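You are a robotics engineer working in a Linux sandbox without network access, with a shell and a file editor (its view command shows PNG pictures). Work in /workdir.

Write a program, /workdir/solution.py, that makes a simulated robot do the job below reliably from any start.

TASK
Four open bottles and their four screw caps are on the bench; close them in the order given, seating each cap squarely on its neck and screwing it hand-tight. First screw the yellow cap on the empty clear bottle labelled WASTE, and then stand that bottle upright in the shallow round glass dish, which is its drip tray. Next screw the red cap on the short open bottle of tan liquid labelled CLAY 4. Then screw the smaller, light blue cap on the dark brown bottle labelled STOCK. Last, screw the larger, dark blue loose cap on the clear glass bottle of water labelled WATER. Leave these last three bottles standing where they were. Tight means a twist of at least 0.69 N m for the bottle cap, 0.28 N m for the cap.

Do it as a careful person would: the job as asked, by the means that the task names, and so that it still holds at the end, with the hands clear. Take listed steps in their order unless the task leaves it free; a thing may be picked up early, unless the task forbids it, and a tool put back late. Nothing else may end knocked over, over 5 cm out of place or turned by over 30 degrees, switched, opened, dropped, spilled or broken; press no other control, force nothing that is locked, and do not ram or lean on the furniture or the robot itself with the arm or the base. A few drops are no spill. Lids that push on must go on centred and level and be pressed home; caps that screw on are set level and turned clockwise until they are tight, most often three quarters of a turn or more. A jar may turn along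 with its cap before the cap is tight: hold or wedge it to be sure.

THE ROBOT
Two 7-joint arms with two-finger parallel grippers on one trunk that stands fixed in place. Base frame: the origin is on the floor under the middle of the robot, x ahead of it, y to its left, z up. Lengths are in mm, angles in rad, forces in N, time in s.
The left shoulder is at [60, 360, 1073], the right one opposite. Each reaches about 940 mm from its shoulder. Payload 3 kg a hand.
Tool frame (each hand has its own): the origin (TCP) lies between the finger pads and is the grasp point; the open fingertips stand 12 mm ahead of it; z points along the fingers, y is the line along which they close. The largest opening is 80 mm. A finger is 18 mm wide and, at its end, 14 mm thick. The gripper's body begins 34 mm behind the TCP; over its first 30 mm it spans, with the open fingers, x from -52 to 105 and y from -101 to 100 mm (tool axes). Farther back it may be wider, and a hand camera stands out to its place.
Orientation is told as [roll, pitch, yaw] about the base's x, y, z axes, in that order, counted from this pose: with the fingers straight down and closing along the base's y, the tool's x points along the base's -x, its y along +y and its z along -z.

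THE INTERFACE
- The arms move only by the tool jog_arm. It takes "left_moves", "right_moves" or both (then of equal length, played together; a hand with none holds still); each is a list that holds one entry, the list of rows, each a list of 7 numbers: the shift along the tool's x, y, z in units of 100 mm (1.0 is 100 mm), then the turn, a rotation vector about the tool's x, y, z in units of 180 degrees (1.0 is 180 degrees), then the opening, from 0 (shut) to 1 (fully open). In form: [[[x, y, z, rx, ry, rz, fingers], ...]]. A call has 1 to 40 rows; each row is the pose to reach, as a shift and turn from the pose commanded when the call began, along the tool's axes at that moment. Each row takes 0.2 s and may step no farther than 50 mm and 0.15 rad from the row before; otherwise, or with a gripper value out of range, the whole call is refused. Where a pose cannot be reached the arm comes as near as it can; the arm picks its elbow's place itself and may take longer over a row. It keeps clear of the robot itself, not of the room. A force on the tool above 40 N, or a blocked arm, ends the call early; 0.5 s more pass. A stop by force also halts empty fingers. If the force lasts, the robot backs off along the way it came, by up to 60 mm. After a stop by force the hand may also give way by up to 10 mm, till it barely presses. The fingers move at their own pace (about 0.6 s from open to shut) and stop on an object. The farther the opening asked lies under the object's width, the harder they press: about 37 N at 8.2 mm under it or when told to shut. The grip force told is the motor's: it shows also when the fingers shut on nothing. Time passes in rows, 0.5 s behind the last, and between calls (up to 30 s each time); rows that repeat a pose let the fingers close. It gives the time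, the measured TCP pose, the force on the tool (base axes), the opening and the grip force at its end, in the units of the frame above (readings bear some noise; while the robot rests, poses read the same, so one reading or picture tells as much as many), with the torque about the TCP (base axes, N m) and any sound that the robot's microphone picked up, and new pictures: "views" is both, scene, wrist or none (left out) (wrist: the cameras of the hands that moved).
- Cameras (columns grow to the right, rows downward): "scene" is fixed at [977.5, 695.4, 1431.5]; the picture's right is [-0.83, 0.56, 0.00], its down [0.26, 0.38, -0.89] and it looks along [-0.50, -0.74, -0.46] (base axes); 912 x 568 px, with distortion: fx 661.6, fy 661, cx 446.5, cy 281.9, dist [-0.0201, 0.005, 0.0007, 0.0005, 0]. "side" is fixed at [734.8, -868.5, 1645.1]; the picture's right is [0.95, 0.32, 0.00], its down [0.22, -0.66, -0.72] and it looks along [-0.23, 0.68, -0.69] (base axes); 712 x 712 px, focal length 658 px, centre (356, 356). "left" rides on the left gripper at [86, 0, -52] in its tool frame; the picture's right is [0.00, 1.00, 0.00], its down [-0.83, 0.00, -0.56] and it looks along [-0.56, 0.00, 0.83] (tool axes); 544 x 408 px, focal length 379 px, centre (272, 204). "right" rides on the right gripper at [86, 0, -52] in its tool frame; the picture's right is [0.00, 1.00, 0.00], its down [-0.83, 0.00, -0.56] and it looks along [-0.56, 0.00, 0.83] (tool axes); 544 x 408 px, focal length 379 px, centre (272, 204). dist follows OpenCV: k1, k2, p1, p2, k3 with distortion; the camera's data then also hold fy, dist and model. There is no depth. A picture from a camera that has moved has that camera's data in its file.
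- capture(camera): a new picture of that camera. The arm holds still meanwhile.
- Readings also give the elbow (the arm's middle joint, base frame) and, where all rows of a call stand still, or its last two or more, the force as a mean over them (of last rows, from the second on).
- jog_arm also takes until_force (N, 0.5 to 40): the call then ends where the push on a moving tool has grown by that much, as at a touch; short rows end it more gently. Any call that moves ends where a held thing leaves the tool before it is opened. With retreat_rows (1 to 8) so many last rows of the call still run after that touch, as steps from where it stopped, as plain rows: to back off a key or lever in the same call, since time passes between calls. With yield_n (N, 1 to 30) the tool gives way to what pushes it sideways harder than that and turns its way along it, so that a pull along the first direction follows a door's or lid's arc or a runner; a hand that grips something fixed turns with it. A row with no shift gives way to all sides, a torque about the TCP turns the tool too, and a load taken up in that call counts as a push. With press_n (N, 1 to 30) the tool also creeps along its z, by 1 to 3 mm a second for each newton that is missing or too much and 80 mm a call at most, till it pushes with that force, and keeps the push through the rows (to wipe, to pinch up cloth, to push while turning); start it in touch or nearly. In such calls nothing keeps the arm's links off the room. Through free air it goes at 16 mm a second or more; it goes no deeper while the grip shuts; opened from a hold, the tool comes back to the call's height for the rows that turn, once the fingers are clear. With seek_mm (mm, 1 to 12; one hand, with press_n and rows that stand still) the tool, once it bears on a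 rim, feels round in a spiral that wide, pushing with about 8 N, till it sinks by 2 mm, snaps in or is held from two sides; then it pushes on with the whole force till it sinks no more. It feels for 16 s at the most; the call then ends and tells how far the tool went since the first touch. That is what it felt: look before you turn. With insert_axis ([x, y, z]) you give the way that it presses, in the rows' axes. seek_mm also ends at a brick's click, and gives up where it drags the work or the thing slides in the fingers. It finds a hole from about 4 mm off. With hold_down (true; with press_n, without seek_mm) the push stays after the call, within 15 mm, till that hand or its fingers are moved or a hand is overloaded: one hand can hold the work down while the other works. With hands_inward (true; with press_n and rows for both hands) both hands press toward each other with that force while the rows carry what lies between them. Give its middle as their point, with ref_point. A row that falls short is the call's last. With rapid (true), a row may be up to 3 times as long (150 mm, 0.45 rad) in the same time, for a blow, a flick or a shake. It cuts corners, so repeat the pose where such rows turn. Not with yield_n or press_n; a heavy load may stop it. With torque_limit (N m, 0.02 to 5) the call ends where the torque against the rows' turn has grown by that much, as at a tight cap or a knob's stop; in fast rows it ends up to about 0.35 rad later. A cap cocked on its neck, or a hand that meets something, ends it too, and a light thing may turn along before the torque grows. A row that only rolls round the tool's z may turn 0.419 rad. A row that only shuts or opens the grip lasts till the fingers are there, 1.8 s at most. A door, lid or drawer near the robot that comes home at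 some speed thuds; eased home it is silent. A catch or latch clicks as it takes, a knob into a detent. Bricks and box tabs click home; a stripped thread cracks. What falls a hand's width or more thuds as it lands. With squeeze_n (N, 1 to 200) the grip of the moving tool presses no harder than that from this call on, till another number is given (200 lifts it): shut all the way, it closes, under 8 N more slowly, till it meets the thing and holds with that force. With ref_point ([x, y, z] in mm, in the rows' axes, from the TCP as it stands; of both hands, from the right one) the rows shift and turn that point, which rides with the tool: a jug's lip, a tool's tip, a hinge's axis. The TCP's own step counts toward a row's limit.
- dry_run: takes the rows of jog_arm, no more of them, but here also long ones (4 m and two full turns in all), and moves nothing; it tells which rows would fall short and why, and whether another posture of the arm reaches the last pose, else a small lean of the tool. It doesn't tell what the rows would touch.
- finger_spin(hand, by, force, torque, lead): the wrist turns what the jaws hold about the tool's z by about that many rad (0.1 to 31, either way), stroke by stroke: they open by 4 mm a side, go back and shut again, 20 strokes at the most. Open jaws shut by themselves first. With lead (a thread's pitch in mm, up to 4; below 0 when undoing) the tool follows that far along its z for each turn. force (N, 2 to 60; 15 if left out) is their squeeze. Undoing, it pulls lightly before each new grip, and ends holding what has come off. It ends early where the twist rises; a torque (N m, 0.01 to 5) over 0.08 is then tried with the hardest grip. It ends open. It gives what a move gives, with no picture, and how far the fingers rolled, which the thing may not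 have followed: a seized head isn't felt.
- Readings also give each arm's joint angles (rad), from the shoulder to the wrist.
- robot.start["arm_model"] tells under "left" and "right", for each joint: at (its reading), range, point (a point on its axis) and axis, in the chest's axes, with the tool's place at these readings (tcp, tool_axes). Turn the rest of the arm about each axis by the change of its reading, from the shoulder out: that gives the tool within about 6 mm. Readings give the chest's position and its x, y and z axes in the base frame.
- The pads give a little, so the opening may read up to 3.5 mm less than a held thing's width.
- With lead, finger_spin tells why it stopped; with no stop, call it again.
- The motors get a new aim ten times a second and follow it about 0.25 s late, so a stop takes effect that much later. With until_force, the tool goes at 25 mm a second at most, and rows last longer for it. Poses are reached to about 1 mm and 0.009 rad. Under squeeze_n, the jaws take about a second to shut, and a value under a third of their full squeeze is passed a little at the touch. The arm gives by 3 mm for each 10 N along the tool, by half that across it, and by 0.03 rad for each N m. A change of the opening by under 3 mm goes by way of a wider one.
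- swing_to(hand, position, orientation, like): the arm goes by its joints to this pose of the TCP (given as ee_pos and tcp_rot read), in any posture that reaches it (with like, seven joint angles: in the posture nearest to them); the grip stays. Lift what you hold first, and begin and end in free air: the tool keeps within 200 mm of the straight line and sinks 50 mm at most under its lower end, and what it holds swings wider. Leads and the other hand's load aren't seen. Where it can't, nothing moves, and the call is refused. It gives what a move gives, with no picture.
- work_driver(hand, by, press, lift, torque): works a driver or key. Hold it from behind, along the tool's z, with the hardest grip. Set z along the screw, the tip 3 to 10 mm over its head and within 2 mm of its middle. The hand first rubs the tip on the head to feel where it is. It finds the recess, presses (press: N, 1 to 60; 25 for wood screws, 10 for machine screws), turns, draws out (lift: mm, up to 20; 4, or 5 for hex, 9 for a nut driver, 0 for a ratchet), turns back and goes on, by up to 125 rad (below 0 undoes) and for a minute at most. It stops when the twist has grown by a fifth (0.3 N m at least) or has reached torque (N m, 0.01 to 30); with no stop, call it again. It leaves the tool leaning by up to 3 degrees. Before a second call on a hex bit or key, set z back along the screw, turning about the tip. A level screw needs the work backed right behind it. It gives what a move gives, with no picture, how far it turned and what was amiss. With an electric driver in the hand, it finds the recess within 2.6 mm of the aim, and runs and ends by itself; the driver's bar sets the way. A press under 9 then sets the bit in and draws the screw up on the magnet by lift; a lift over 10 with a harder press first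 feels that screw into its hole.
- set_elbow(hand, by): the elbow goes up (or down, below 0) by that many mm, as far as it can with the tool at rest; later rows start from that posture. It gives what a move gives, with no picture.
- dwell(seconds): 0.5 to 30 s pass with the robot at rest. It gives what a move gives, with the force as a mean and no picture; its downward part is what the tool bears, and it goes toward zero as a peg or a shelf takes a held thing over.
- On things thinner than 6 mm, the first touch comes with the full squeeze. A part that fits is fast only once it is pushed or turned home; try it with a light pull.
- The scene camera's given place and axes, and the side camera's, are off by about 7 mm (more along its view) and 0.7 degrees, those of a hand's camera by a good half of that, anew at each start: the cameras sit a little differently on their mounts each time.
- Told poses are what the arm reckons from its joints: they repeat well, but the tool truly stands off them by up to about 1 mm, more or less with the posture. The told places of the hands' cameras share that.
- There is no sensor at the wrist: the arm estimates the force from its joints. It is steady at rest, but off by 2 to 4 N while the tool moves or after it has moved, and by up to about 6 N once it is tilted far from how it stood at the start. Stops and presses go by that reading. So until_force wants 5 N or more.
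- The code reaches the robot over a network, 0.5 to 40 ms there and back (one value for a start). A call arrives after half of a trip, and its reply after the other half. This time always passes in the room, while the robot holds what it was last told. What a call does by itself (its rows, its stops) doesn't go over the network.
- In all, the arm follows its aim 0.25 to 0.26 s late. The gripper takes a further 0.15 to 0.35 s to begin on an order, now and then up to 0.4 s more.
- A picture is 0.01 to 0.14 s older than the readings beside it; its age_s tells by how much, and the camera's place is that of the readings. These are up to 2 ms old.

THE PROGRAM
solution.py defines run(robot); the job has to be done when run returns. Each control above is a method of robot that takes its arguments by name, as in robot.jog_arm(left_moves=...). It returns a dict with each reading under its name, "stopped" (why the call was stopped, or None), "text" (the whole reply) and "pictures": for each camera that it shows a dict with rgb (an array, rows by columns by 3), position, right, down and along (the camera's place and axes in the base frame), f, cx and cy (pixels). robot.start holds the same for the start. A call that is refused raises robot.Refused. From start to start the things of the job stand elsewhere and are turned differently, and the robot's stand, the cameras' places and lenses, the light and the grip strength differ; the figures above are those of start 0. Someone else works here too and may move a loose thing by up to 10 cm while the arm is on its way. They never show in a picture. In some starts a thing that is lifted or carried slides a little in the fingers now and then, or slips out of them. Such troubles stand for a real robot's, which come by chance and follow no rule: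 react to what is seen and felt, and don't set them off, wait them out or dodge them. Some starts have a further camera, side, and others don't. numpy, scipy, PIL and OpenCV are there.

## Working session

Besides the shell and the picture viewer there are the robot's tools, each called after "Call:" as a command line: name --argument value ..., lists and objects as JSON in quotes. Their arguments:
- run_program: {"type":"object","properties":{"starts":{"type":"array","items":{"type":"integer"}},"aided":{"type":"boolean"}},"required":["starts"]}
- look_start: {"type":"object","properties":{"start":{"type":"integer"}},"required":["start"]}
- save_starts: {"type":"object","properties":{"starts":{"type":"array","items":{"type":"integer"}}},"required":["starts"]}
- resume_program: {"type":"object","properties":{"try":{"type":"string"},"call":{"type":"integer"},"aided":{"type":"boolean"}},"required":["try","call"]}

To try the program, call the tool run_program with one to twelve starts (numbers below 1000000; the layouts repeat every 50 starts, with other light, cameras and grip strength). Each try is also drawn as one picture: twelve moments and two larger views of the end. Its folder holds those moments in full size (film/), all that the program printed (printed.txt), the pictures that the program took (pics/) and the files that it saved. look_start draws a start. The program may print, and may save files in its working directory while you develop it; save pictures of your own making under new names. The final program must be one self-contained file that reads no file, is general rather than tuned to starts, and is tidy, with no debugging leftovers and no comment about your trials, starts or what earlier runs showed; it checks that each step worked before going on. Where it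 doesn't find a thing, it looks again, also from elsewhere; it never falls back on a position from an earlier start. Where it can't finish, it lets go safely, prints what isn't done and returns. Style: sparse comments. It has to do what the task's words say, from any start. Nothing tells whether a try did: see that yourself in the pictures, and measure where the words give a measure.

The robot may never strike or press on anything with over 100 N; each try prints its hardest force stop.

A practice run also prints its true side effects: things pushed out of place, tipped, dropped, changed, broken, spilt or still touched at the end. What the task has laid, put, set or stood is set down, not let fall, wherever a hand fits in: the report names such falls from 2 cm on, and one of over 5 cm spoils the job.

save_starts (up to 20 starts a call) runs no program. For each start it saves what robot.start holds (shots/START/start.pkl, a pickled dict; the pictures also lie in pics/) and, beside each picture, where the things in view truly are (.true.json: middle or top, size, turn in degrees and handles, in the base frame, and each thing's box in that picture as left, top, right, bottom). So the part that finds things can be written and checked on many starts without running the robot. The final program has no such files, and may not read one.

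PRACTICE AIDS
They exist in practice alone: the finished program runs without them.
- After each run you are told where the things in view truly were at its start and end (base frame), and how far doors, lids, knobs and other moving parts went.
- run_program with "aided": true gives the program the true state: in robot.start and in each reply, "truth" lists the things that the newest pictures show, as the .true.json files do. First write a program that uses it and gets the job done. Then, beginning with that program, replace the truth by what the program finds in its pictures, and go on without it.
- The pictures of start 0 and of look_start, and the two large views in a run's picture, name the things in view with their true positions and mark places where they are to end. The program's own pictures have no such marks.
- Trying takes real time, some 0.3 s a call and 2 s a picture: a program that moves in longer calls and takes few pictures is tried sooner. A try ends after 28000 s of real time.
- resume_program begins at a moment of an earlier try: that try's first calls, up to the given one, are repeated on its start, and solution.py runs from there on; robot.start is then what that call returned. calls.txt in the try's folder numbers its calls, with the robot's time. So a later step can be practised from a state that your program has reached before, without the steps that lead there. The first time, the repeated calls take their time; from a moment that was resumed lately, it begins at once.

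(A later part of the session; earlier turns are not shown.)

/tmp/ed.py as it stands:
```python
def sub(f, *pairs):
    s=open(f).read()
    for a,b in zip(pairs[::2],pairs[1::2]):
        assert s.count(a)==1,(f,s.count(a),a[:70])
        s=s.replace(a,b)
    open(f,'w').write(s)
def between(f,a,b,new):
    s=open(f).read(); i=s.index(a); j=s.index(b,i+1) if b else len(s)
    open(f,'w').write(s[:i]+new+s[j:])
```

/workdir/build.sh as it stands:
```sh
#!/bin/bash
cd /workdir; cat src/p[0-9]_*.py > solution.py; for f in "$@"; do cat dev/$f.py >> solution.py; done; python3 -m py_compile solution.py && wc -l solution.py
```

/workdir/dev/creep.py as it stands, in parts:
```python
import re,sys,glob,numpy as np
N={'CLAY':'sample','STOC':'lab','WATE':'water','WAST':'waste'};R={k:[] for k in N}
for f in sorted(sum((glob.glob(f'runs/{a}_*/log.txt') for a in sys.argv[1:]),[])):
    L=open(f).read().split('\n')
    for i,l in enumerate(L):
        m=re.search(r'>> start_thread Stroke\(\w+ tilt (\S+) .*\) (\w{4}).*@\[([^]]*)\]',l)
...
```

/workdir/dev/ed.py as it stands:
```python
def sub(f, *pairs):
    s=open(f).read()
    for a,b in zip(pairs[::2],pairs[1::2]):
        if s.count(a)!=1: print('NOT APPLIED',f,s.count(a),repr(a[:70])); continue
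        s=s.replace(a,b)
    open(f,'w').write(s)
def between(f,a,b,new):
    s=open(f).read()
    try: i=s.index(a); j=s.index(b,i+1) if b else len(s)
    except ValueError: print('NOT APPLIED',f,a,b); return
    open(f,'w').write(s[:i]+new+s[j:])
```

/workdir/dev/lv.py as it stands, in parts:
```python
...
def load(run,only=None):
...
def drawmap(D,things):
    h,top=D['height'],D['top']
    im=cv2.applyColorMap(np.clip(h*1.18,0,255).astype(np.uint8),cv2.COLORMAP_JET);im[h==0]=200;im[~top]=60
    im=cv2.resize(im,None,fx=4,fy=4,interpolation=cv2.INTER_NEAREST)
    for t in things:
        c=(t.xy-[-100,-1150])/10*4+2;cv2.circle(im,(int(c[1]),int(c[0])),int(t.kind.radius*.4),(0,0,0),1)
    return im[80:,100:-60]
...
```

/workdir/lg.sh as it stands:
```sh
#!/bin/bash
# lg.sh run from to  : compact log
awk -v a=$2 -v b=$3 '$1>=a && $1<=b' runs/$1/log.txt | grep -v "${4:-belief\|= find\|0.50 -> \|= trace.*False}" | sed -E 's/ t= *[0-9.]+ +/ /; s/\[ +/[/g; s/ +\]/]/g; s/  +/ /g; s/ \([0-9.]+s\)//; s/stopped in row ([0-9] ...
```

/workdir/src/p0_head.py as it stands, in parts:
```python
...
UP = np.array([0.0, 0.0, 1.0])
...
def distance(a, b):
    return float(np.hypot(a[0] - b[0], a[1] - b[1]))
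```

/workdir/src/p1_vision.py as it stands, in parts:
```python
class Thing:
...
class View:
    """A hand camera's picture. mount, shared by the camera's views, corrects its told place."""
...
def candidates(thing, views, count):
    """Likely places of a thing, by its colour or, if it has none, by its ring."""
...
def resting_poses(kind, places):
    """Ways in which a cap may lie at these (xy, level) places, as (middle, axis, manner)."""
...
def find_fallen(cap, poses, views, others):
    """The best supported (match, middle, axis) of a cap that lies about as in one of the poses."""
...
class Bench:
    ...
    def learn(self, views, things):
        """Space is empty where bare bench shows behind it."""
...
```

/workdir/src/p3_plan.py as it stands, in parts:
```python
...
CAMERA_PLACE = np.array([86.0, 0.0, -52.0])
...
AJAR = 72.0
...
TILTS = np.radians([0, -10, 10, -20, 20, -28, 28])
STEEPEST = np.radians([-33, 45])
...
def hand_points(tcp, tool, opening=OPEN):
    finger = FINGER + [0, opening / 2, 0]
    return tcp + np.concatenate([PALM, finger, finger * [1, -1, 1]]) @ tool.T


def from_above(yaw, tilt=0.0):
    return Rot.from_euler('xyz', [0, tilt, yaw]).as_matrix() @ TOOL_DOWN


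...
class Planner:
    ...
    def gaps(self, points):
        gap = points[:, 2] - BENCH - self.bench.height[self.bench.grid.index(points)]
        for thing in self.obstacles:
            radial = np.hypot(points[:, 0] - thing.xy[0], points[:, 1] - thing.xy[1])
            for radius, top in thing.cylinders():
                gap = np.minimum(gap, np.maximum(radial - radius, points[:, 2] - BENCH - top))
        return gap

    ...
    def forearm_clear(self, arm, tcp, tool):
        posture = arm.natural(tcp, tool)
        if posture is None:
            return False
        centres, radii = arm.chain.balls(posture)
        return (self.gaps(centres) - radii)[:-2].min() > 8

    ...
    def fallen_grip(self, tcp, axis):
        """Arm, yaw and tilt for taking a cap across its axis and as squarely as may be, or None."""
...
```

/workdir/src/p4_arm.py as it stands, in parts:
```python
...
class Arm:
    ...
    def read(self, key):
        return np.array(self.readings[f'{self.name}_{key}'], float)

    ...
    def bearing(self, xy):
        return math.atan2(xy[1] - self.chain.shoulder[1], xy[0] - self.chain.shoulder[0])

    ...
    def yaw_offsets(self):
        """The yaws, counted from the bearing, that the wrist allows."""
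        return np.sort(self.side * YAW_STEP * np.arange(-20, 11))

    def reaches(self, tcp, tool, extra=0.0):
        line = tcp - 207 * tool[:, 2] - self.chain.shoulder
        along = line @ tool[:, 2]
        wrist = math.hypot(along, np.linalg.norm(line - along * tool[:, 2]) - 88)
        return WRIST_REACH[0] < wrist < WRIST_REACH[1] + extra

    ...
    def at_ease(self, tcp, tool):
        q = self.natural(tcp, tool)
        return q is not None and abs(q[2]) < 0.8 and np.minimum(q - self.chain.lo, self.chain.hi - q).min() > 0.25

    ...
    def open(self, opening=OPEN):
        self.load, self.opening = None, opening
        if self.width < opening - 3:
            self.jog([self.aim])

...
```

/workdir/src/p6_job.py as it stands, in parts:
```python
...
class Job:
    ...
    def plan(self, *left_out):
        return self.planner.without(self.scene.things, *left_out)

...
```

```bash
cd /workdir; ./build.sh; grep -v "^ *[0-9]* t= *[0-9.]*      jog" runs/043_start4135/log.txt | sed -n '/put_on light blue/,/put_on dark blue/p' | grep -v "overlook\|confirm .*True" | cut -c1-200 | head -70; cat runs/042_start4135/pics/321_right.json; tail -1 runs/043_start4135/log.txt; sed -n '/^class Bench/,$p' src/p1_vision.py
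```

```text
1919 solution.py
223 t= 440.4 >> put_on light blue cap@[ 569.8  -110.81]^0.0 STOCK bottle@[716.21 -92.01]^0.0
223 t= 440.4 >> review [716.21 -92.01] [ 569.8  -110.81]
226 t= 446.1   = find CLAY 4 bottle@[533.95 113.26]^0.0 -> (None, 0.00) 
226 t= 446.1   = trace CLAY 4 bottle@[533.95 113.26]^0.0 view226 150 -> False CLAY 4 bottle@[533.95 113.26]^0.0
229 t= 451.3 >> empty_hands 
229 t= 451.3 >> capping light blue cap@[ 569.75 -110.66]^0.0
229 t= 451.3   = capping light blue cap@[ 569.75 -110.66]^0.0 -> (0.46, Stroke(right tilt 0 82..-78)) 
229 t= 451.3 >> grasp right light blue cap@[ 569.75 -110.66]^0.0 0.46 0.00
229 t= 451.3 >> hover right light blue cap@[ 569.75 -110.66]^0.0 0.46 0.00
231 t= 454.2 >> grip right light blue cap@[ 570.37 -110.15]^0.0 [ 570.37 -110.15  919.  ]
233 t= 463.1 >> seat Stroke(right tilt 0 82..-78) light blue cap@[ 569.98 -109.36]^0.0 STOCK bottle@[716.83 -91.1 ]^0.0
233 t= 463.1 >> hover right STOCK bottle@[716.83 -91.1 ]^0.0 1.44 0.00
234 t= 466.1 !! TROUBLE hover Trouble('the light blue cap slipped out of the fingers')
234 t= 466.1 >> recover 
234 t= 466.1 >> let_go left
234 t= 466.1 >> let_go right
239 t= 476.0 >> put_on light blue cap@[720.38 -13.69]^0.0 STOCK bottle@[716.83 -91.1 ]^0.0
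239 t= 476.0 >> review [716.83 -91.1 ] [720.38 -13.69]
241 t= 479.5   = find CLAY 4 bottle@[534.16 113.8 ]^0.0 -> (None, 0.00) 
241 t= 479.5   = trace CLAY 4 bottle@[534.16 113.8 ]^0.0 view241 150 -> False CLAY 4 bottle@[534.16 113.8 ]^0.0
244 t= 483.1 >> empty_hands 
244 t= 483.1 >> retrieve light blue cap@[720.38 -13.69]^0.0 STOCK bottle@[716.94 -91.11]^0.0
249 t= 489.9   = find_fallen light blue cap@[720.38 -13.69]^0.0 -> (0.57, [704.52 -25.77 913.  ], [0. 0. 1.]) 
258 t= 511.3   = find_fallen light blue cap@[720.38 -13.69]^0.0 -> (0.42, [704.8  -25.31 913.  ], [ 0. -0.  1.]) 
258 t= 511.3   = seek_fallen light blue cap@[720.38 -13.69]^0.0 -> ([704.8  -25.31 913.  ], [ 0. -0.  1.]) 
258 t= 511.3 >> capping light blue cap@[704.8  -25.31]^0.0
258 t= 511.3   = capping light blue cap@[704.8  -25.31]^0.0 -> (-1.27, Stroke(right tilt -28 52..-78)) 
258 t= 511.3 >> grasp right light blue cap@[704.8  -25.31]^0.0 -1.27 -0.49
258 t= 511.3 >> hover right light blue cap@[704.8  -25.31]^0.0 -1.27 -0.49
261 t= 523.8 >> grip right light blue cap@[704.37 -26.4 ]^0.0 [704.37 -26.4  919.  ]
263 t= 535.3 >> seat Stroke(right tilt -28 52..-78) light blue cap@[704.87 -26.24]^0.0 STOCK bottle@[716.94 -91.11]^0.0
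263 t= 535.3 >> hover right STOCK bottle@[716.94 -91.11]^0.0 0.91 -0.49
265 t= 541.0   = gauge_cap right view265 -> True 
294 t= 570.8 >> hover right STOCK bottle@[717.66 -90.75]^0.0 0.91 -0.49
296 t= 572.6   = gauge_cap right view296 -> True 
340 t= 617.6 >> hover right STOCK bottle@[717.61 -90.81]^0.0 0.91 -0.49
342 t= 619.4   = gauge_cap right view342 -> True 
391 t= 670.8 >> start_thread Stroke(right tilt -28 52..-78) STOCK bottle@[715.01 -92.21]^0.0
397 t= 680.1 >> let_go right
399 t= 682.1 >> tighten STOCK bottle@[715.01 -92.21]^0.0 0.28
399 t= 682.1 >> review [715.01 -92.21]
401 t= 685.9   = find CLAY 4 bottle@[534.35 114.35]^0.0 -> (None, 0.00) 
401 t= 685.9   = trace CLAY 4 bottle@[534.35 114.35]^0.0 view401 150 -> False CLAY 4 bottle@[534.35 114.35]^0.0
401 t= 685.9   = find STOCK bottle@[715.01 -92.21]^0.0 -> ([ 698.62 -109.13], 0.19) 
401 t= 685.9   = trace STOCK bottle@[715.01 -92.21]^0.0 view401 150 -> False STOCK bottle@[715.01 -92.21]^0.0
403 t= 688.5   = tightening STOCK bottle@[714.   -92.37]^0.0 [714.   -92.37] -> (Hold(right az -14 h 58.0 so 58 q [ 1.12  0.64 -0.61  1.96 -2.07  0.93 -0.33]), Stroke(left tilt -10 5..-55)) 
403 t= 688.5 >> take_hold STOCK bottle@[714.   -92.37]^0.0 Hold(right az -14 h 58.0 so 58 q [ 1.12  0.64 -0.61  1.96 -2.07  0.93 -0.33])
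406 t= 695.3      swi r 0  p=[ 341.6 -685.  1290.3] r=[  0.    0.1 -49.1] F=[ 0.4  0.1 -1.3] M=[ 0.01 -0.12  0.1 ] w=72.0 g=0.0 q3=-0.1  (1.2s)
408 t= 700.9      swi r 0  p=[ 626.3  -70.8 1200.5] r=[ -3.4  89.8 162.7] F=[-6.   0.7 -2.5] M=[-0.26 -0.35 -0.2 ] w=79.9 g=0.1 q3=-0.9 | other F=[-0.1  0.3 -1.9] M=[-0.22 -0.09 -0.13] q=[ 1.58 -0.05 
413 t= 714.8 >> turn_home STOCK bottle@[713.98 -92.43]^0.0 right Stroke(left tilt -10 5..-55) 0.28
449 t= 786.5 TIGHT [0.42 0.53 0.53 0.52]
450 t= 787.7 >> let_go left
453 t= 793.4 >> release_hold 
457 t= 803.3      swi r 0  p=[ 342.1 -684.9 1290. ] r=[ -0.1  -0.2 -49. ] F=[ 1.3  0.4 -0.9] M=[0.21 0.13 0.05] w=79.9 g=0.1 q3=-0.1 | other F=[ 0.1  0.3 -3.6] M=[-0.07  0.07  0.08] q=[-0.69 -0.38 -0.
457 t= 803.3 >> put_back STOCK bottle@[713.98 -92.43]^0.0
457 t= 803.3 >> review [713.98 -92.43]
460 t= 808.6 >> put_on dark blue cap@[ 570.02 -230.55]^0.0 WATER bottle@[ 700.78 -204.55]^0.0
{"position": [636.1, -131.8, 1198.2], "right": [0.9475, 0.3197, -0.0023], "down": [0.284, -0.8386, 0.4648], "along": [0.1467, -0.441, -0.8855], "f": 379.0, "cx": 272.0, "cy": 204.0, "age_s": 0.046}533 t= 959.3 mounts [array([-1.33, -0.87, -1.59,  1.86, -0.49,  0.33]), array([ 3.47,  2.1 ,  0.85,  0.52,  2.83, -0.76])]
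class Bench:
    """Where the bench's top is, and how high other gear may stand on it."""
    LEVELS = np.arange(0, 141, 10.0)

    def __init__(self):
        self.grid = Grid(10.0)
        self.voxels = np.array([self.grid.level(height) for height in self.LEVELS], np.float32)
        self.empty, self.seen, self.cluttered = (np.zeros(self.voxels.shape[:3], bool) for _ in range(3))
        self.top = self.inward = self.height = None

    def learn(self, views, things):
        """Space is empty where bare bench shows behind it."""
        masks = [view.bare(things) for view in views]
        if self.top is None:
            self.find_edge(np.any([view.lookup(bare, view.project(self.voxels[0]), False)
                                   for view, bare in zip(views, masks)], 0))
        for view, bare in zip(views, masks):
            known = np.zeros_like(view.blocked)
            for thing in filter(view.faces, things):
                halo = [(thing.kind.radius + 18, 0), (thing.kind.radius + 6, thing.top - thing.foot)]
                view.fill(known, contour(halo, above(thing.xy, thing.foot), view.eye))
            sorts = np.select([view.blocked > 0, bare, known > 0], [0, 1, 2], 3).astype(np.uint8)
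            sort = view.lookup(sorts, view.project(self.voxels), 0)
            self.seen |= sort > 0
            self.empty |= sort == 1
            self.cluttered |= sort == 3
        for thing in things:
            if thing.foot < 5:
                self.empty[:, np.linalg.norm(self.grid.xy - thing.xy, axis=2) < thing.kind.radius + 28] = True
        self.height = self.heights()

    def find_edge(self, bare):
        """The front edge is the line that faces the robot with most bare bench behind it and least before it."""
        points, depths = self.grid.xy[bare], np.arange(0, 900, 2.0)
        x, y = points.mean(0)
        normals = [heading(angle) for angle in math.atan2(y, x) + np.radians(np.arange(-70, 70.1, 0.5))]
        counts = [np.searchsorted(np.sort(points @ normal), depths + [[-30], [0], [30]]) for normal in normals]
        gains = np.diff(counts, 2, axis=1)[:, 0]
        normal, depth = np.unravel_index(gains.argmax(), gains.shape)
        self.inward = normals[normal]
        self.top = self.grid.xy @ self.inward > depths[depth] + 3

    def heights(self):
        solid = self.top & ~self.empty & (self.cluttered | ~self.seen)
        footprint = ndimage.binary_opening(solid[0], np.ones((3, 3)))
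        solid &= ndimage.distance_transform_edt(~footprint) < 9
        height = (solid * (self.LEVELS + 5)[:, None, None]).max(0)
        return np.where(ndimage.binary_erosion(footprint & solid[-1], iterations=4), 215.0, height)
```

```bash
cd /workdir; grep -n "STOCK" runs/043_start4135/log.txt | cut -c1-170 | head -24
cat > dev/fg2.py <<'E'
exec(open('dev/lv.py').read().split("if __name__")[0])
import json
F=pickle.load(open('runs/043_start4135/fg1.pkl','rb'))
class R: start=F['start']
mounts={'left':np.array([-1.33, -0.87, -1.59,  1.86, -0.49,  0.33]),'right':np.array([ 3.47,  2.1 ,  0.85,  0.52,  2.83, -0.76])}
def pv(run,n,arm='right',w=72):
    j=json.load(open(f'runs/{run}/pics/{n:03d}_{arm}.json')); bgr=cv2.imread(f'runs/{run}/pics/{n:03d}_{arm}.png')
    A=np.array([j['right'],j['down'],j['along']]); C=np.array([[0,1,0],[-.829,0,-.559],[-.559,0,.829]])
    tool=A.T@C; tcp=np.array(j['position'])-tool@CAMERA_PLACE
    v=View(dict(j,rgb=bgr[...,::-1]),mounts[arm],tcp,tool,w); v.bgr=bgr; return v
job=Job(R); b=job.scene.bench; b.top,b.height,b.inward=F['top'],F['height'],F['inward']
T={}
for n,xy,foot,cap,lev in F['things']:
    t=Thing(n,xy);t.foot=foot;t.cap=cap and Thing(cap);t.cap_level=lev;T[n]=t
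T['STOCK bottle'].xy=np.array([657.,-101]); T['WATER bottle'].xy=np.array([760.,-69])
job.scene.things=list(T.values()); cap=T['light blue cap']
others=[t for t in T.values() if t is not cap]
close=[pv('042_start4135',n) for n in (321,323,326,328)]
c=candidates(cap,close,2); print(c)
m,middle,axis=find_fallen(cap,resting_poses(cap.kind,[(c[0],0.0)]),close,others); print(m,middle,axis)
cap.xy=middle[:2]; tcp=middle
P=job.plan(cap); print(P.fallen_grip(tcp,axis))
for t in others: print(t.name,t.xy,round(distance(t.xy,middle)))
if __name__=='__main__':
  for arm in job.arms:
    offsets=arm.yaw_offsets(); first=(math.atan2(axis[1], axis[0]) - arm.bearing(tcp) - offsets[0]) % math.pi
    for offset in np.arange(offsets[0] + first, offsets[-1], math.pi):
        for tilt in sorted(np.r_[TILTS,STEEPEST]):
            tool=from_above(arm.bearing(tcp)+offset,tilt); pts=hand_points(tcp,tool,AJAR); g=P.gaps(pts)
            print(arm.name,round(math.degrees(offset)),round(math.degrees(tilt)),arm.reaches(tcp+60*UP,tool),round(g.min(),1),pts[g.argmin()].round(),arm.at_ease(tcp,tool),P.forearm_clear(arm,tcp,tool))
  cv2.imwrite('v/m.png',drawmap(F,job.scene.things))
E
OMP_NUM_THREADS=1 python3 dev/fg2.py
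```

```text
3:  0 t=   0.0 >> placing STOCK bottle@None^0.0
7:  0 t=   0.0 >> placing STOCK bottle@None^0.0
38: 14 t=  22.6   = find STOCK bottle@None^0.0 -> ([ 660.25 -102.36], 0.93) 
79: 39 t=  79.5   = find STOCK bottle@[ 656.68 -101.91]^0.0 -> (None, 0.00) 
80: 39 t=  79.5   = trace STOCK bottle@[ 656.68 -101.91]^0.0 view39 150 -> False STOCK bottle@[ 656.68 -101.91]^0.0
86: 42 t=  85.7   = confirm STOCK bottle@[ 656.68 -101.91]^0.0 view42 0.50 -> True STOCK bottle@[ 656.74 -101.76]^0.0
127: 63 t= 127.1   = confirm STOCK bottle@[ 656.74 -101.76]^0.0 view63 0.50 -> True STOCK bottle@[ 656.88 -101.84]^0.0
233:128 t= 251.8   = find STOCK bottle@[ 656.88 -101.84]^0.0 -> (None, 0.00) 
234:128 t= 251.8   = trace STOCK bottle@[ 656.88 -101.84]^0.0 view128 150 -> False STOCK bottle@[ 656.88 -101.84]^0.0
244:132 t= 258.7   = confirm STOCK bottle@[ 656.88 -101.84]^0.0 view132 0.50 -> False STOCK bottle@[ 656.88 -101.84]^0.0
247:132 t= 258.7   = find STOCK bottle@[ 656.88 -101.84]^0.0 -> ([717.56 -92.03], 0.90) 
248:132 t= 258.7   = trace STOCK bottle@[ 656.88 -101.84]^0.0 view132 150 -> True STOCK bottle@[717.56 -92.03]^0.0
284:149 t= 289.8   = confirm STOCK bottle@[717.56 -92.03]^0.0 view149 0.50 -> True STOCK bottle@[717.29 -91.88]^0.0
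331:174 t= 338.5   = confirm STOCK bottle@[717.29 -91.88]^0.0 view174 0.50 -> True STOCK bottle@[716.21 -92.01]^0.0
394:223 t= 440.4 >> put_on light blue cap@[ 569.8  -110.81]^0.0 STOCK bottle@[716.21 -92.01]^0.0
404:226 t= 446.1   = confirm STOCK bottle@[716.21 -92.01]^0.0 view226 0.50 -> True STOCK bottle@[716.83 -91.1 ]^0.0
423:233 t= 463.1 >> seat Stroke(right tilt 0 82..-78) light blue cap@[ 569.98 -109.36]^0.0 STOCK bottle@[716.83 -91.1 ]^0.0
424:233 t= 463.1 >> hover right STOCK bottle@[716.83 -91.1 ]^0.0 1.44 0.00
435:239 t= 476.0 >> put_on light blue cap@[720.38 -13.69]^0.0 STOCK bottle@[716.83 -91.1 ]^0.0
443:241 t= 479.5   = confirm STOCK bottle@[716.83 -91.1 ]^0.0 view241 0.50 -> True STOCK bottle@[716.94 -91.11]^0.0
452:244 t= 483.1 >> retrieve light blue cap@[720.38 -13.69]^0.0 STOCK bottle@[716.94 -91.11]^0.0
487:263 t= 535.3 >> seat Stroke(right tilt -28 52..-78) light blue cap@[704.87 -26.24]^0.0 STOCK bottle@[716.94 -91.11]^0.0
488:263 t= 535.3 >> hover right STOCK bottle@[716.94 -91.11]^0.0 0.91 -0.49
491:265 t= 541.0   = confirm STOCK bottle@[716.94 -91.11]^0.0 view265 -> True STOCK bottle@[717.66 -90.75]^0.0Traceback (most recent call last):
  File "/workdir/dev/fg2.py", line 3, in <module>
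    F=pickle.load(open('runs/043_start4135/fg1.pkl','rb'))
                  ~~~~^^^^^^^^^^^^^^^^^^^^^^^^^^^^^^^^^^^
FileNotFoundError: [Errno 2] No such file or directory: 'runs/043_start4135/fg1.pkl'
```

View /workdir/v/m.png

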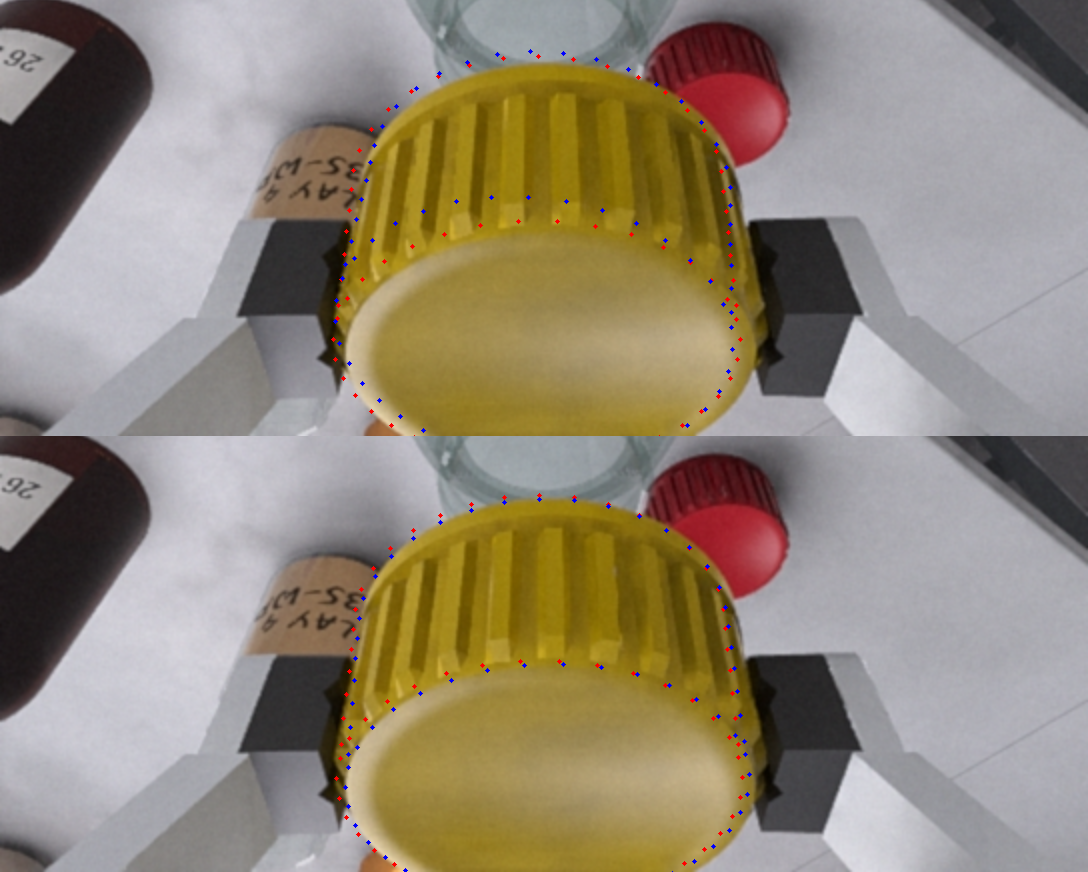

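```bash
cd /workdir; ./lg.sh 043_start4135 63 82 | cut -c1-230; ./lg.sh 043_start4135 118 128 | cut -c1-200
sed -i "s#^F=.*#F=pickle.load(open('runs/043_start4135/views.pkl','rb')); F['things']=[d for d in F['views'] if d['n']<=244][-1]['things']; F['inward']=np.array([1.,0])#; s#^class R.*#class R: start=pickle.load(open('shots/0/start.pkl','rb'))#" dev/fg2.py; OMP_NUM_THREADS=1 python3 dev/fg2.py
```

```text
 63 l 2 view p=[531.8 -28.6 1290.1] r=[-0.2 7. -39.9] F=[-1.1 -0.4 -1.6] M=[-0.14 0.01 0.13] w=72.0 g=0.0 q3=0.2
 63 >> overlook [557.61 171.02] 0
 64 l 6 p=[433.5 218.6 1289.4] r=[-0.1 7.1 -21.] F=[0.5 0.3 -1.] M=[-0.12 0.09 0.02] w=72.0 g=0.1 q3=-0.0
 65 l 2 view p=[433.7 219. 1290.3] r=[-0.1 7.1 -21.] F=[0.8 0.3 -2.2] M=[-0.18 0.11 0.05] w=72.0 g=0.0 q3=-0.0
 65 >> relocate WASTE bottle@[614.75 2.11]^0.0 fn
 65 = tightening WASTE bottle@[614.75 2.11]^0.0 [620. -10.] -> (Hold(left az 19 h 58.0 so 58 q [0.53 0.57 0.35 2. -2.02 1.49 -0.62]), Stroke(right tilt 0 72..-28)) 
 65 = route WASTE bottle@[614.75 2.11]^0.0 [620. -10.] (left, right) -> Route(left tilt 0 off 0 lift 17.0 [614.75 2.11]->[620. -10.] n2) 
 65 >> carry WASTE bottle@[614.75 2.11]^0.0 Route(left tilt 0 off 0 lift 17.0 [614.75 2.11]->[620. -10.] n2)
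 65 >> lift WASTE bottle@[614.75 2.11]^0.0 Route(left tilt 0 off 0 lift 17.0 [614.75 2.11]->[620. -10.] n2)
 65 >> grasp left WASTE bottle@[614.75 2.11]^0.0 -0.57 0.00
 65 >> hover left WASTE bottle@[614.75 2.11]^0.0 -0.57 0.00
 66 l 8 p=[615.1 1.8 1100.7] r=[0. 0.5 -32.8] F=[-0.9 0.6 -0.6] M=[-0.15 0.12 0.17] w=72.0 g=0.0 q3=0.1
 67 l 2 view p=[615.3 2.2 1100.5] r=[-0.1 0.4 -32.8] F=[-1.1 -0.3 -1.3] M=[-0.13 -0.03 0.15] w=72.0 g=0.1 q3=0.1
 67 = confirm WASTE bottle@[614.75 2.11]^0.0 view67 -> True WASTE bottle@[613.97 2.28]^0.0
 67 >> grip left WASTE bottle@[613.97 2.28]^0.0 [613.97 2.28 1038.67]
 68 l 2 uf9 p=[614.4 2.4 1038.7] r=[-0.1 0.4 -32.7] F=[-0.5 -0.3 -0.5] M=[-0.24 -0.04 0.11] w=72.0 g=0.0 q3=0.1
 69 l 1 p=[614.4 2.5 1038.9] r=[-0.1 0.4 -32.8] F=[-0.5 -0.5 -1.3] M=[-0.17 -0.02 0.2] w=53.6 g=34.2 q3=0.1
 70 l 3 p=[613.8 2.3 1055.4] r=[-0.1 0.4 -32.7] F=[0.4 -0.3 -4.3] M=[-0.28 0.17 0.04] w=53.6 g=33.8 q3=0.1
 71 l 2 view p=[613.8 2.2 1055.4] r=[-0.1 0.4 -32.8] F=[0.4 0.5 -4.1] M=[-0.27 0.16 -0.03] w=53.6 g=33.9 q3=0.1
 71 = best_level WASTE bottle@[613.6 2.33]^0.0 [0. 5.5 11. 16.5] view71 -> (WASTE bottle@[613.2 1.74]^16.5, 0.87) 
 71 = left_behind WASTE bottle@[613.6 2.33]^16.5 0.00 view71 -> False 
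 72 l 1 p=[613.8 2.2 1055.5] r=[-0.1 0.4 -32.8] F=[0.3 0.7 -4.4] M=[-0.28 0.13 -0.05] w=53.6 g=34.4 q3=0.1
 73 l 1 p=[619.7 -10.1 1055.7] r=[-0.1 0.3 -33.6] F=[0.7 0.9 -2.8] M=[-0.22 0.16 0.07] w=53.6 g=34.1 q3=0.1
 74 l 2 view p=[619.8 -10. 1055.5] r=[-0.2 0.3 -33.5] F=[-0.1 0.4 -3.] M=[-0.26 -0.02 0.08] w=53.6 g=34.0 q3=0.1
 74 = best_level WASTE bottle@[619.68 -10.25]^16.6 [16.6 14.6 12.6 10.6 8.6 6.6 4.6 2.6 0.6 -1.4 -3.4 -5.4] view74 -> (WASTE bottle@[619.38 -10.35]^16.6, 0.91) 
 75 l 1 p=[621.4 -9.4 1055.8] r=[-0.2 0.3 -33.5] F=[-0.4 0.3 -4.6] M=[-0.3 -0.01 0.14] w=53.6 g=34.3 q3=0.1
 75 >> set_down left
 76 l 13 uf6.0 p=[620.4 -9.6 1039.] r=[-0.2 0.3 -33.5] F=[0.8 0.8 -1.9] M=[-0.12 -0.01 0.1] w=53.6 g=34.0 q3=0.1 ['TOUCH 12]
 76 >> let_go left
 77 l 1 p=[620.3 -9.6 1039.1] r=[-0.2 0.3 -33.6] F=[1. 1. 0.2] M=[-0.18 -0.01 0.13] w=71.5 g=0.0 q3=0.1
 78 l 2 p=[620.6 -10.2 1085.2] r=[0.3 0.2 -33.5] F=[-1.4 2.2 -0.4] M=[-0.38 -0.1 0.04] w=71.5 g=0.1 q3=0.1
 79 l 2 view p=[620.4 -10.1 1085.] r=[0.3 0.3 -33.5] F=[0.5 1.7 -0.8] M=[-0.41 0.09 0.06] w=71.5 g=0.0 q3=0.1
 79 = confirm WASTE bottle@[619.98 -9.95]^0.0 view79 -> True WASTE bottle@[620.17 -10.05]^0.0
 79 >> take_hold WASTE bottle@[620.17 -10.05]^0.0 Hold(left az 19 h 58.0 so 58 q [0.53 0.57 0.35 2. -2.02 1.49 -0.62])
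 80 l 15 p=[456. 528.7 1290.3] r=[-0.1 -0.2 23.1] F=[-0.1 1.2 0.] M=[-0.41 0.14 0.12] w=71.5 g=0.0 q3=-0.3
 81 l 1 p=[456. 528.6 1290.2] r=[-0.1 -0.2 23.1] F=[0.2 1.2 -0.6] M=[-0.36 -0.07 0.] w=79.7 g=0.0 q3=-0.3
 82 swi l 0 p=[534.4 -38.9 1200.1] r=[-149.4 90. 49.2] F=[-5.8 -0.9 1.7] M=[-0.47 0.58 0.03] w=79.7 g=0.1 q3=1.0 | other F=[0.3 0.1 -0.6] M=[0.09 -0.03 -0.03] q=[0.06 0.1 0.97 2.08 -1.76 1.44 -1.]
118 r 18 p=[392.8 -636.7 1290.] r=[0. 0.1 -39.5] F=[1. 0.2 -0.3] M=[-0.04 0.05 0.01] w=72.0 g=0.1 q3=-0.3 | other F=[-5.5 -0.7 -0.1] M=[-0.53 0.29 -0.01] q=[-0.26 -0.39 -0.33 1.89 -0.12 1.62 0.11]
119 r 1 p=[390.8 -636.1 1289.3] r=[0. 0.1 -40.] F=[0. 0. 0.5] M=[0.16 -0.08 -0.09] w=72.0 g=0.1 q3=-0.3 | other F=[-4.9 0.2 -0.5] M=[-0.45 0.2 0.] q=[-0.27 -0.39 -0.33 1.89 -0.12 1.62 0.12]
119 >> release_hold 
120 l 1 p=[615.5 -11.7 958.1] r=[-12.1 90. -174.1] F=[-5.3 -0.4 -0.8] M=[-0.42 0.13 0.05] w=79.9 g=0.1 q3=0.7 | other F=[0.4 -0.1 0.7] M=[0.21 -0.02 -0.14] q=[0.21 0.68 0.71 2.02 -2.17 1.64 -0.69]
121 l 6 p=[565.3 -27.6 958.4] r=[-1.3 90. -163.3] F=[-5.5 -0.5 1.4] M=[-0.32 0.43 0.02] w=79.9 g=0.1 q3=0.7 | other F=[0.4 -0.9 0.8] M=[0.38 -0.01 -0.06] q=[0.27 0.65 0.74 2.09 -2.09 1.72 -0.66]
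122 l 11 p=[534.9 -38.4 1200.3] r=[-11.7 89.8 -173.6] F=[-4.7 -1.7 1.3] M=[-0.53 0.42 0.26] w=79.9 g=0.1 q3=0.9 | other F=[-0.2 0. -0.2] M=[0.05 -0.24 0.] q=[0.08 0.09 0.94 2.08 -1.75 1.41 -1.]
123 swi l 0 p=[455.3 529. 1290.3] r=[0. 0. 23.5] F=[-1.3 1.1 -1.8] M=[-0.21 0.01 0.05] w=79.9 g=0.0 q3=-0.0 | other F=[1.4 0.5 0.1] M=[0.07 0.01 0.11] q=[-0.35 -0.37 -0.04 1.9 -0.01 1.62 0.02]
123 >> stand_in_dish WASTE bottle@[620.21 -10.18]^0.0 dish@[656.53 -396.73]^0.0
123 >> review [620.21 -10.18]
123 >> overlook [620.21 -10.18] 0
124 l 11 p=[505.3 63.7 1289.3] r=[0.1 7.2 -33.8] F=[-0.7 0.1 -0.8] M=[-0.16 -0.04 -0.06] w=79.9 g=0.0 q3=0.5
125 l 1 p=[508.1 63.9 1290.2] r=[0. 6.6 -33.2] F=[-0.8 -0.8 -2.] M=[-0.06 -0.17 -0.05] w=79.9 g=0.2 q3=0.5
126 l 2 view p=[508.1 64. 1290.4] r=[0. 6.6 -33.2] F=[-0.6 -0.3 -2.6] M=[-0.12 -0.11 0.03] w=79.9 g=0.1 q3=0.5
126 >> review [656.53 -396.73] [621.17 -10.93] [638.85 -203.83]
126 >> overlook [578.35 109.06] 0
127 l 3 p=[458.1 168.3 1289.6] r=[-0.3 6.5 -25.9] F=[0.7 -0.4 -0.8] M=[-0.11 0.1 0.07] w=79.9 g=0.1 q3=0.3
128 l 2 view p=[457.6 167.8 1290.1] r=[-0.1 6.6 -25.9] F=[0.1 -0.1 0.2] M=[-0.06 0.06 0.05] w=79.9 g=0.0 q3=0.3
128 >> overlook [678.93 -249.29] 0
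[[ 675. -260.]
 [ 980. -315.]]
0.46558584264059877 [ 673.84 -260.9   923.71] [-0.82 -0.57 -0.  ]
None
dark blue cap [ 570.09 -230.47] 108
CLAY 4 bottle [534.16 113.8 ] 400
STOCK bottle [ 657. -101.] 161
WASTE bottle [ 658.37 -396.83] 137
WATER bottle [760. -69.] 210
dish [ 656.57 -396.77] 137
left -100 -33 False -136.5 [ 696. -290.  908.] False False
left -100 -28 False -136.3 [ 697. -289.  909.] False False
left -100 -20 False -135.8 [ 698. -288.  909.] False False
left -100 -10 False -134.8 [ 700. -286.  910.] False False
left -100 0 False -133.3 [ 696. -298.  912.] False False
left -100 10 False -133.7 [ 698. -297.  911.] False False
left -100 20 False -133.6 [ 695. -290.  911.] False False
left -100 28 False -136.3 [ 697. -298.  909.] False False
left -100 45 False -136.5 [ 696. -289.  909.] False False
left 80 -33 False -136.5 [ 702. -304.  908.] False False
left 80 -28 False -136.3 [ 697. -298.  909.] False False
left 80 -20 False -133.6 [ 695. -290.  911.] False False
left 80 -10 False -133.7 [ 698. -297.  911.] False False
left 80 0 False -133.3 [ 702. -285.  912.] False False
left 80 10 False -134.8 [ 700. -286.  910.] False False
left 80 20 False -135.8 [ 698. -288.  909.] False False
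left 80 28 False -136.3 [ 697. -289.  909.] False False
left 80 45 False -136.5 [ 697. -298.  909.] False False
right 26 -33 True -136.5 [ 698. -297.  908.] True True
right 26 -28 True -136.3 [ 697. -298.  909.] True True
right 26 -20 True -133.6 [ 695. -290.  911.] True True
right 26 -10 True -133.7 [ 698. -297.  911.] True True
right 26 0 True -133.3 [ 702. -285.  912.] True True
right 26 10 True -134.8 [ 700. -286.  910.] True True
right 26 20 True -135.8 [ 698. -288.  909.] True True
right 26 28 True -136.3 [ 697. -289.  909.] True True
right 26 45 True -136.5 [ 697. -298.  909.] True True
```

```bash
cd /workdir; python3 - <<'E'
exec(open('dev/ed.py').read())
sub('dev/fg2.py',"P=job.plan(cap)","""import re
def pics(a,b): return [pv('042_start4135',int(m[0]),m[1]) for m in [re.findall(r'(\\d+)_(\\w+)\\.png',p)[0] for p in sorted(glob.glob('runs/042_start4135/pics/*.png'))] if a<=int(m[0])<=b]
V0,_=load('043_start4135',range(30,40)); T0=list(list(V0.values())[-1].T.values())
b.top=None; b.learn(pics(3,54),T0); b.learn(pics(317,365),job.scene.things); F['height']=b.height
P=job.plan(cap)""")
E
OMP_NUM_THREADS=1 python3 dev/fg2.py | grep -v ^left
```

```text
[[ 675. -260.]
 [ 980. -315.]]
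0.46558584264059877 [ 673.84 -260.9   923.71] [-0.82 -0.57 -0.  ]
None
dark blue cap [ 570.09 -230.47] 108
CLAY 4 bottle [534.16 113.8 ] 400
STOCK bottle [ 657. -101.] 161
WASTE bottle [ 658.37 -396.83] 137
WATER bottle [760. -69.] 210
dish [ 656.57 -396.77] 137
right 26 -33 True -26.9 [ 660. -398. 1014.] True True
right 26 -28 True -19.4 [ 667. -393. 1022.] True True
right 26 -20 True -9.3 [ 667. -379. 1030.] True True
right 26 -10 True -62.6 [ 747. -337.  982.] True True
right 26 0 True -87.3 [ 749. -333.  958.] True True
right 26 10 True -91.3 [ 753. -330.  954.] True True
right 26 20 True -96.2 [ 757. -327.  949.] True True
right 26 28 True -100.7 [ 760. -325.  944.] True True
right 26 45 True -111.4 [ 764. -323.  934.] True True
```

View /workdir/v/m.png

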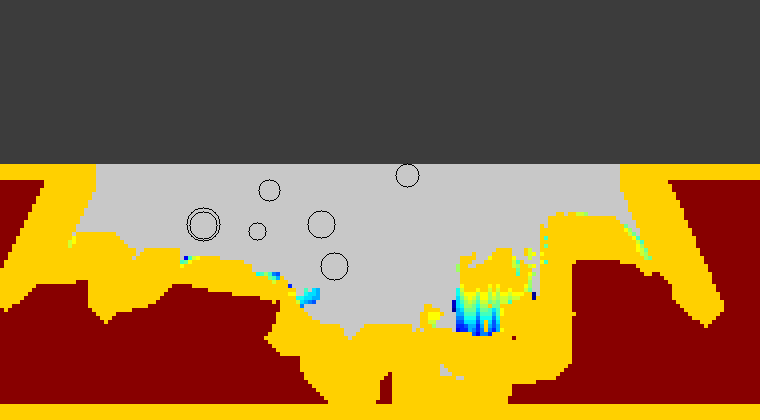

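```bash
cd /workdir; head -40 dev/f5.py; echo ----; cat dev/e18.py | head -50; echo; cat src/p2_kin.py | sed -n 1,84p; awk 'NR>=236 && NR<=275' runs/042_start4135/calls.txt | tr '\n' ';'
```

```text
import sys; __name__='m'
exec(open('dev/lv.py').read())
class R: start=pickle.load(open(sorted(glob.glob('shots/*/start.pkl'))[0],'rb'))
arms={n:Arm(R,n,dict(R.start)) for n in('left','right')}
D=pickle.load(open('runs/031_start458/views.pkl','rb')); d=[d for d in D['views'] if d['n']<360][-1]
T=[]
for n,xy,foot,cap,lev in d['things']:
    t=Thing(n,xy);t.foot=foot;t.cap=cap and Thing(cap);t.cap_level=lev
    if n!='dark blue cap': T.append(t)
B=Bench();B.top,B.height=D['top'],D['height'];P=Planner(list(arms.values()),B);P.obstacles=T;a=arms['left']
for z in (1000,980,965,940,919):
    tcp,tool=np.array([898,118,z]),from_above(math.radians(-16),math.radians(-28)); q=a.natural(tcp,tool);c,r=a.chain.balls(q)
    print(z,q,P.gaps(c)-r)
print(c)
----
def run(robot):
    job = Job(robot)
    job.scene.survey()
    named = job.scene.named
    first = {n: t.xy.copy() for n, t in named.items()}
    def shift():
        b = named['CLAY 4 bottle']
        job.scene.review(b.xy)
        job.relocate(b, lambda placed: distance(placed.xy, first[b.name]) > 85)
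    print(job.attempt(shift))
    def visit(b):
        job.scene.review(b.xy)
        s = job.plan(b).best_stroke(job.arms, b.xy, b.top - BITE, least=0.2)
        job.grasp(s.arm, b, s.first, s.tilt)
        job.let_go(s.arm)
    for n in ('STOCK bottle', 'WATER bottle'):
        print(job.attempt(visit, named[n]))
        print(n, 'moved by others', distance(named[n].xy, first[n]))
        job.homes[named[n]] = first[n], job.arms[0]
        print(job.attempt(job.put_back, named[n]))
    job.recover()



def twist_between(a, b, axis):
    return np.arctan2(dot(np.cross(a, b), axis), dot(a, b) - dot(a, axis) * dot(b, axis))


class Chain:
    """Kinematics of one arm, from the model that the robot tells."""

    def __init__(self, model, start):
        chest = np.array(start['chest axes']).T
        origin = np.array(start['chest position'])
        self.at = np.array(model['at'])
        self.lo, self.hi = np.array(model['range']).T
        self.point = np.array(model['point']) @ chest.T + origin
        self.axis = unit(np.array(model['axis']) @ chest.T)
        self.tcp = chest @ model['tcp'] + origin
        self.tool = chest @ np.array(model['tool_axes']).T
        P, A = self.point, self.axis
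        self.shoulder = P[0]
        upper, fore = P[3] - P[0], P[4] - P[3]
        self.upper, self.fore = np.linalg.norm(upper), np.linalg.norm(fore)
        self.upper_skew = math.acos(abs(unit(upper) @ A[2]))
        self.fore_skew = math.acos(abs(unit(fore) @ A[4]))
        self.wrist = self.tool.T @ (P[5] - self.tcp)
        self.a6, self.a7 = self.tool.T @ A[5], self.tool.T @ A[6]
        self.sign = np.sign([upper @ A[2], np.cross(upper, fore) @ A[3], fore @ A[4]])
        self.zero = self.at - self.twists(list(A), self.tool[:, 0])

    @staticmethod
    def twists(axes, tool_x):
        a = [np.array([0.0, 1.0, 0.0])] + axes + [tool_x]
        return np.stack([twist_between(a[i], a[i + 2], a[i + 1]) for i in range(7)], -1)

    def forward(self, q):
        R, t, points, axes = np.eye(3), np.zeros(3), [], []
        for p, a, d in zip(self.point, self.axis, np.asarray(q) - self.at):
            points.append(R @ p + t)
            axes.append(R @ a)
            turn = Rot.from_rotvec(a * d).as_matrix()
            t = t + R @ (p - turn @ p)
            R = R @ turn
        return R @ self.tcp + t, R @ self.tool, np.array(points), np.array(axes)

    def postures(self, p, R, n=60):
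        """All sampled joint solutions for a tool pose, each with its margin to the limits."""
        q7 = np.linspace(self.lo[6], self.hi[6], n)
        back = Rot.from_rotvec(np.outer(self.at[6] - q7, self.a7))
        wrist = p + back.apply(self.wrist) @ R.T
        a6 = back.apply(self.a6) @ R.T
        line = wrist - self.shoulder
        d = np.linalg.norm(line, axis=1)
        line = line / d[:, None]
        at_wrist = np.arccos(np.clip((d * d + self.fore ** 2 - self.upper ** 2) / (2 * d * self.fore), -1, 1))
        at_shoulder = np.arccos(np.clip((d * d + self.upper ** 2 - self.fore ** 2) / (2 * d * self.upper), -1, 1))
        e1 = unit(line - dot(line, a6)[:, None] * a6)
        e2 = np.cross(a6, e1)
        c = np.cos(at_wrist + self.fore_skew) / np.maximum(dot(line, e1), 1e-6)
        ok = np.tile((c < 1) & (d < self.upper + self.fore), 2)
        s = np.sqrt(np.maximum(1 - c * c, 0))
        a5 = np.concatenate([c[:, None] * e1 + k * s[:, None] * e2 for k in (1, -1)])[ok]
        line, a6 = np.tile(line, (2, 1))[ok], np.tile(a6, (2, 1))[ok]
        lean = np.tile(at_shoulder + self.upper_skew, 2)[ok, None]
        side = -unit(a5 - dot(a5, line)[:, None] * line)
        a3 = np.cos(lean) * line + np.sin(lean) * side
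        a4 = np.cross(side, line)
        a1 = np.broadcast_to(self.axis[0], a3.shape)
        a7 = np.broadcast_to(R @ self.a7, a3.shape)
        a2 = unit(np.cross(a1, a3))
        s3, s4, s5 = self.sign
        q = np.concatenate([self.twists([a1, k * a2, s3 * a3, s4 * a4, s5 * a5, a6, a7], R[:, 0]) for k in (1, -1)])
        mid = (self.lo + self.hi) / 2
        q = mid + wrap(q + self.zero - mid)
        margin = np.minimum(q - self.lo, self.hi - q).min(1) if len(q) else np.zeros(0)
        return q[margin > 0], margin[margin > 0]

    def balls(self, q):
        """Spheres (centres, radii) that cover the elbow, the upper arm, the forearm and the wrist."""
        tcp, tool, points, axes = self.forward(q)
        elbow, wrist = points[3], points[4]
        start = wrist - dot(wrist - elbow, axes[4]) * axes[4]
        centres = [elbow, (elbow + self.shoulder) / 2, *np.linspace(start, wrist, 5)[1:],
                   wrist + 70 * axes[5], wrist - 70 * axes[5], tcp - 215 * tool[:, 2], tcp - 150 * tool[:, 2]]
        return np.array(centres), np.array([95, 75, 75, 75, 75, 60, 55, 55, 58, 50])
236 466.6 s jog_arm;237 467.4 s jog_arm;238 471.8 s jog_arm;239 474.3 s jog_arm;240 475.2 s jog_arm;241 477.3 s jog_arm;242 478.2 s jog_arm;243 479.5 s jog_arm;244 480.2 s jog_arm;245 481.1 s jog_arm;246 483.6 s jog_arm;247 484.4 s jog_arm;248 485.3 s jog_arm;249 493.1 s jog_arm;250 494.0 s jog_arm;251 494.9 s jog_arm;252 497.5 s jog_arm;253 498.4 s jog_arm;254 500.9 s jog_arm;255 501.8 s jog_arm;256 504.8 s jog_arm;257 505.7 s jog_arm;258 511.8 s jog_arm;259 512.8 s jog_arm;260 513.5 s jog_arm;261 514.5 s jog_arm;262 517.5 s jog_arm;263 519.3 s jog_arm;264 520.5 s jog_arm;265 521.4 s jog_arm;266 522.2 s jog_arm;267 524.7 s jog_arm;268 525.6 s jog_arm;269 526.6 s jog_arm;270 529.5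 s jog_arm;271 530.6 s jog_arm;272 531.7 s jog_arm;273 532.6 s jog_arm;274 535.0 s jog_arm;275 535.9 s jog_arm;
```

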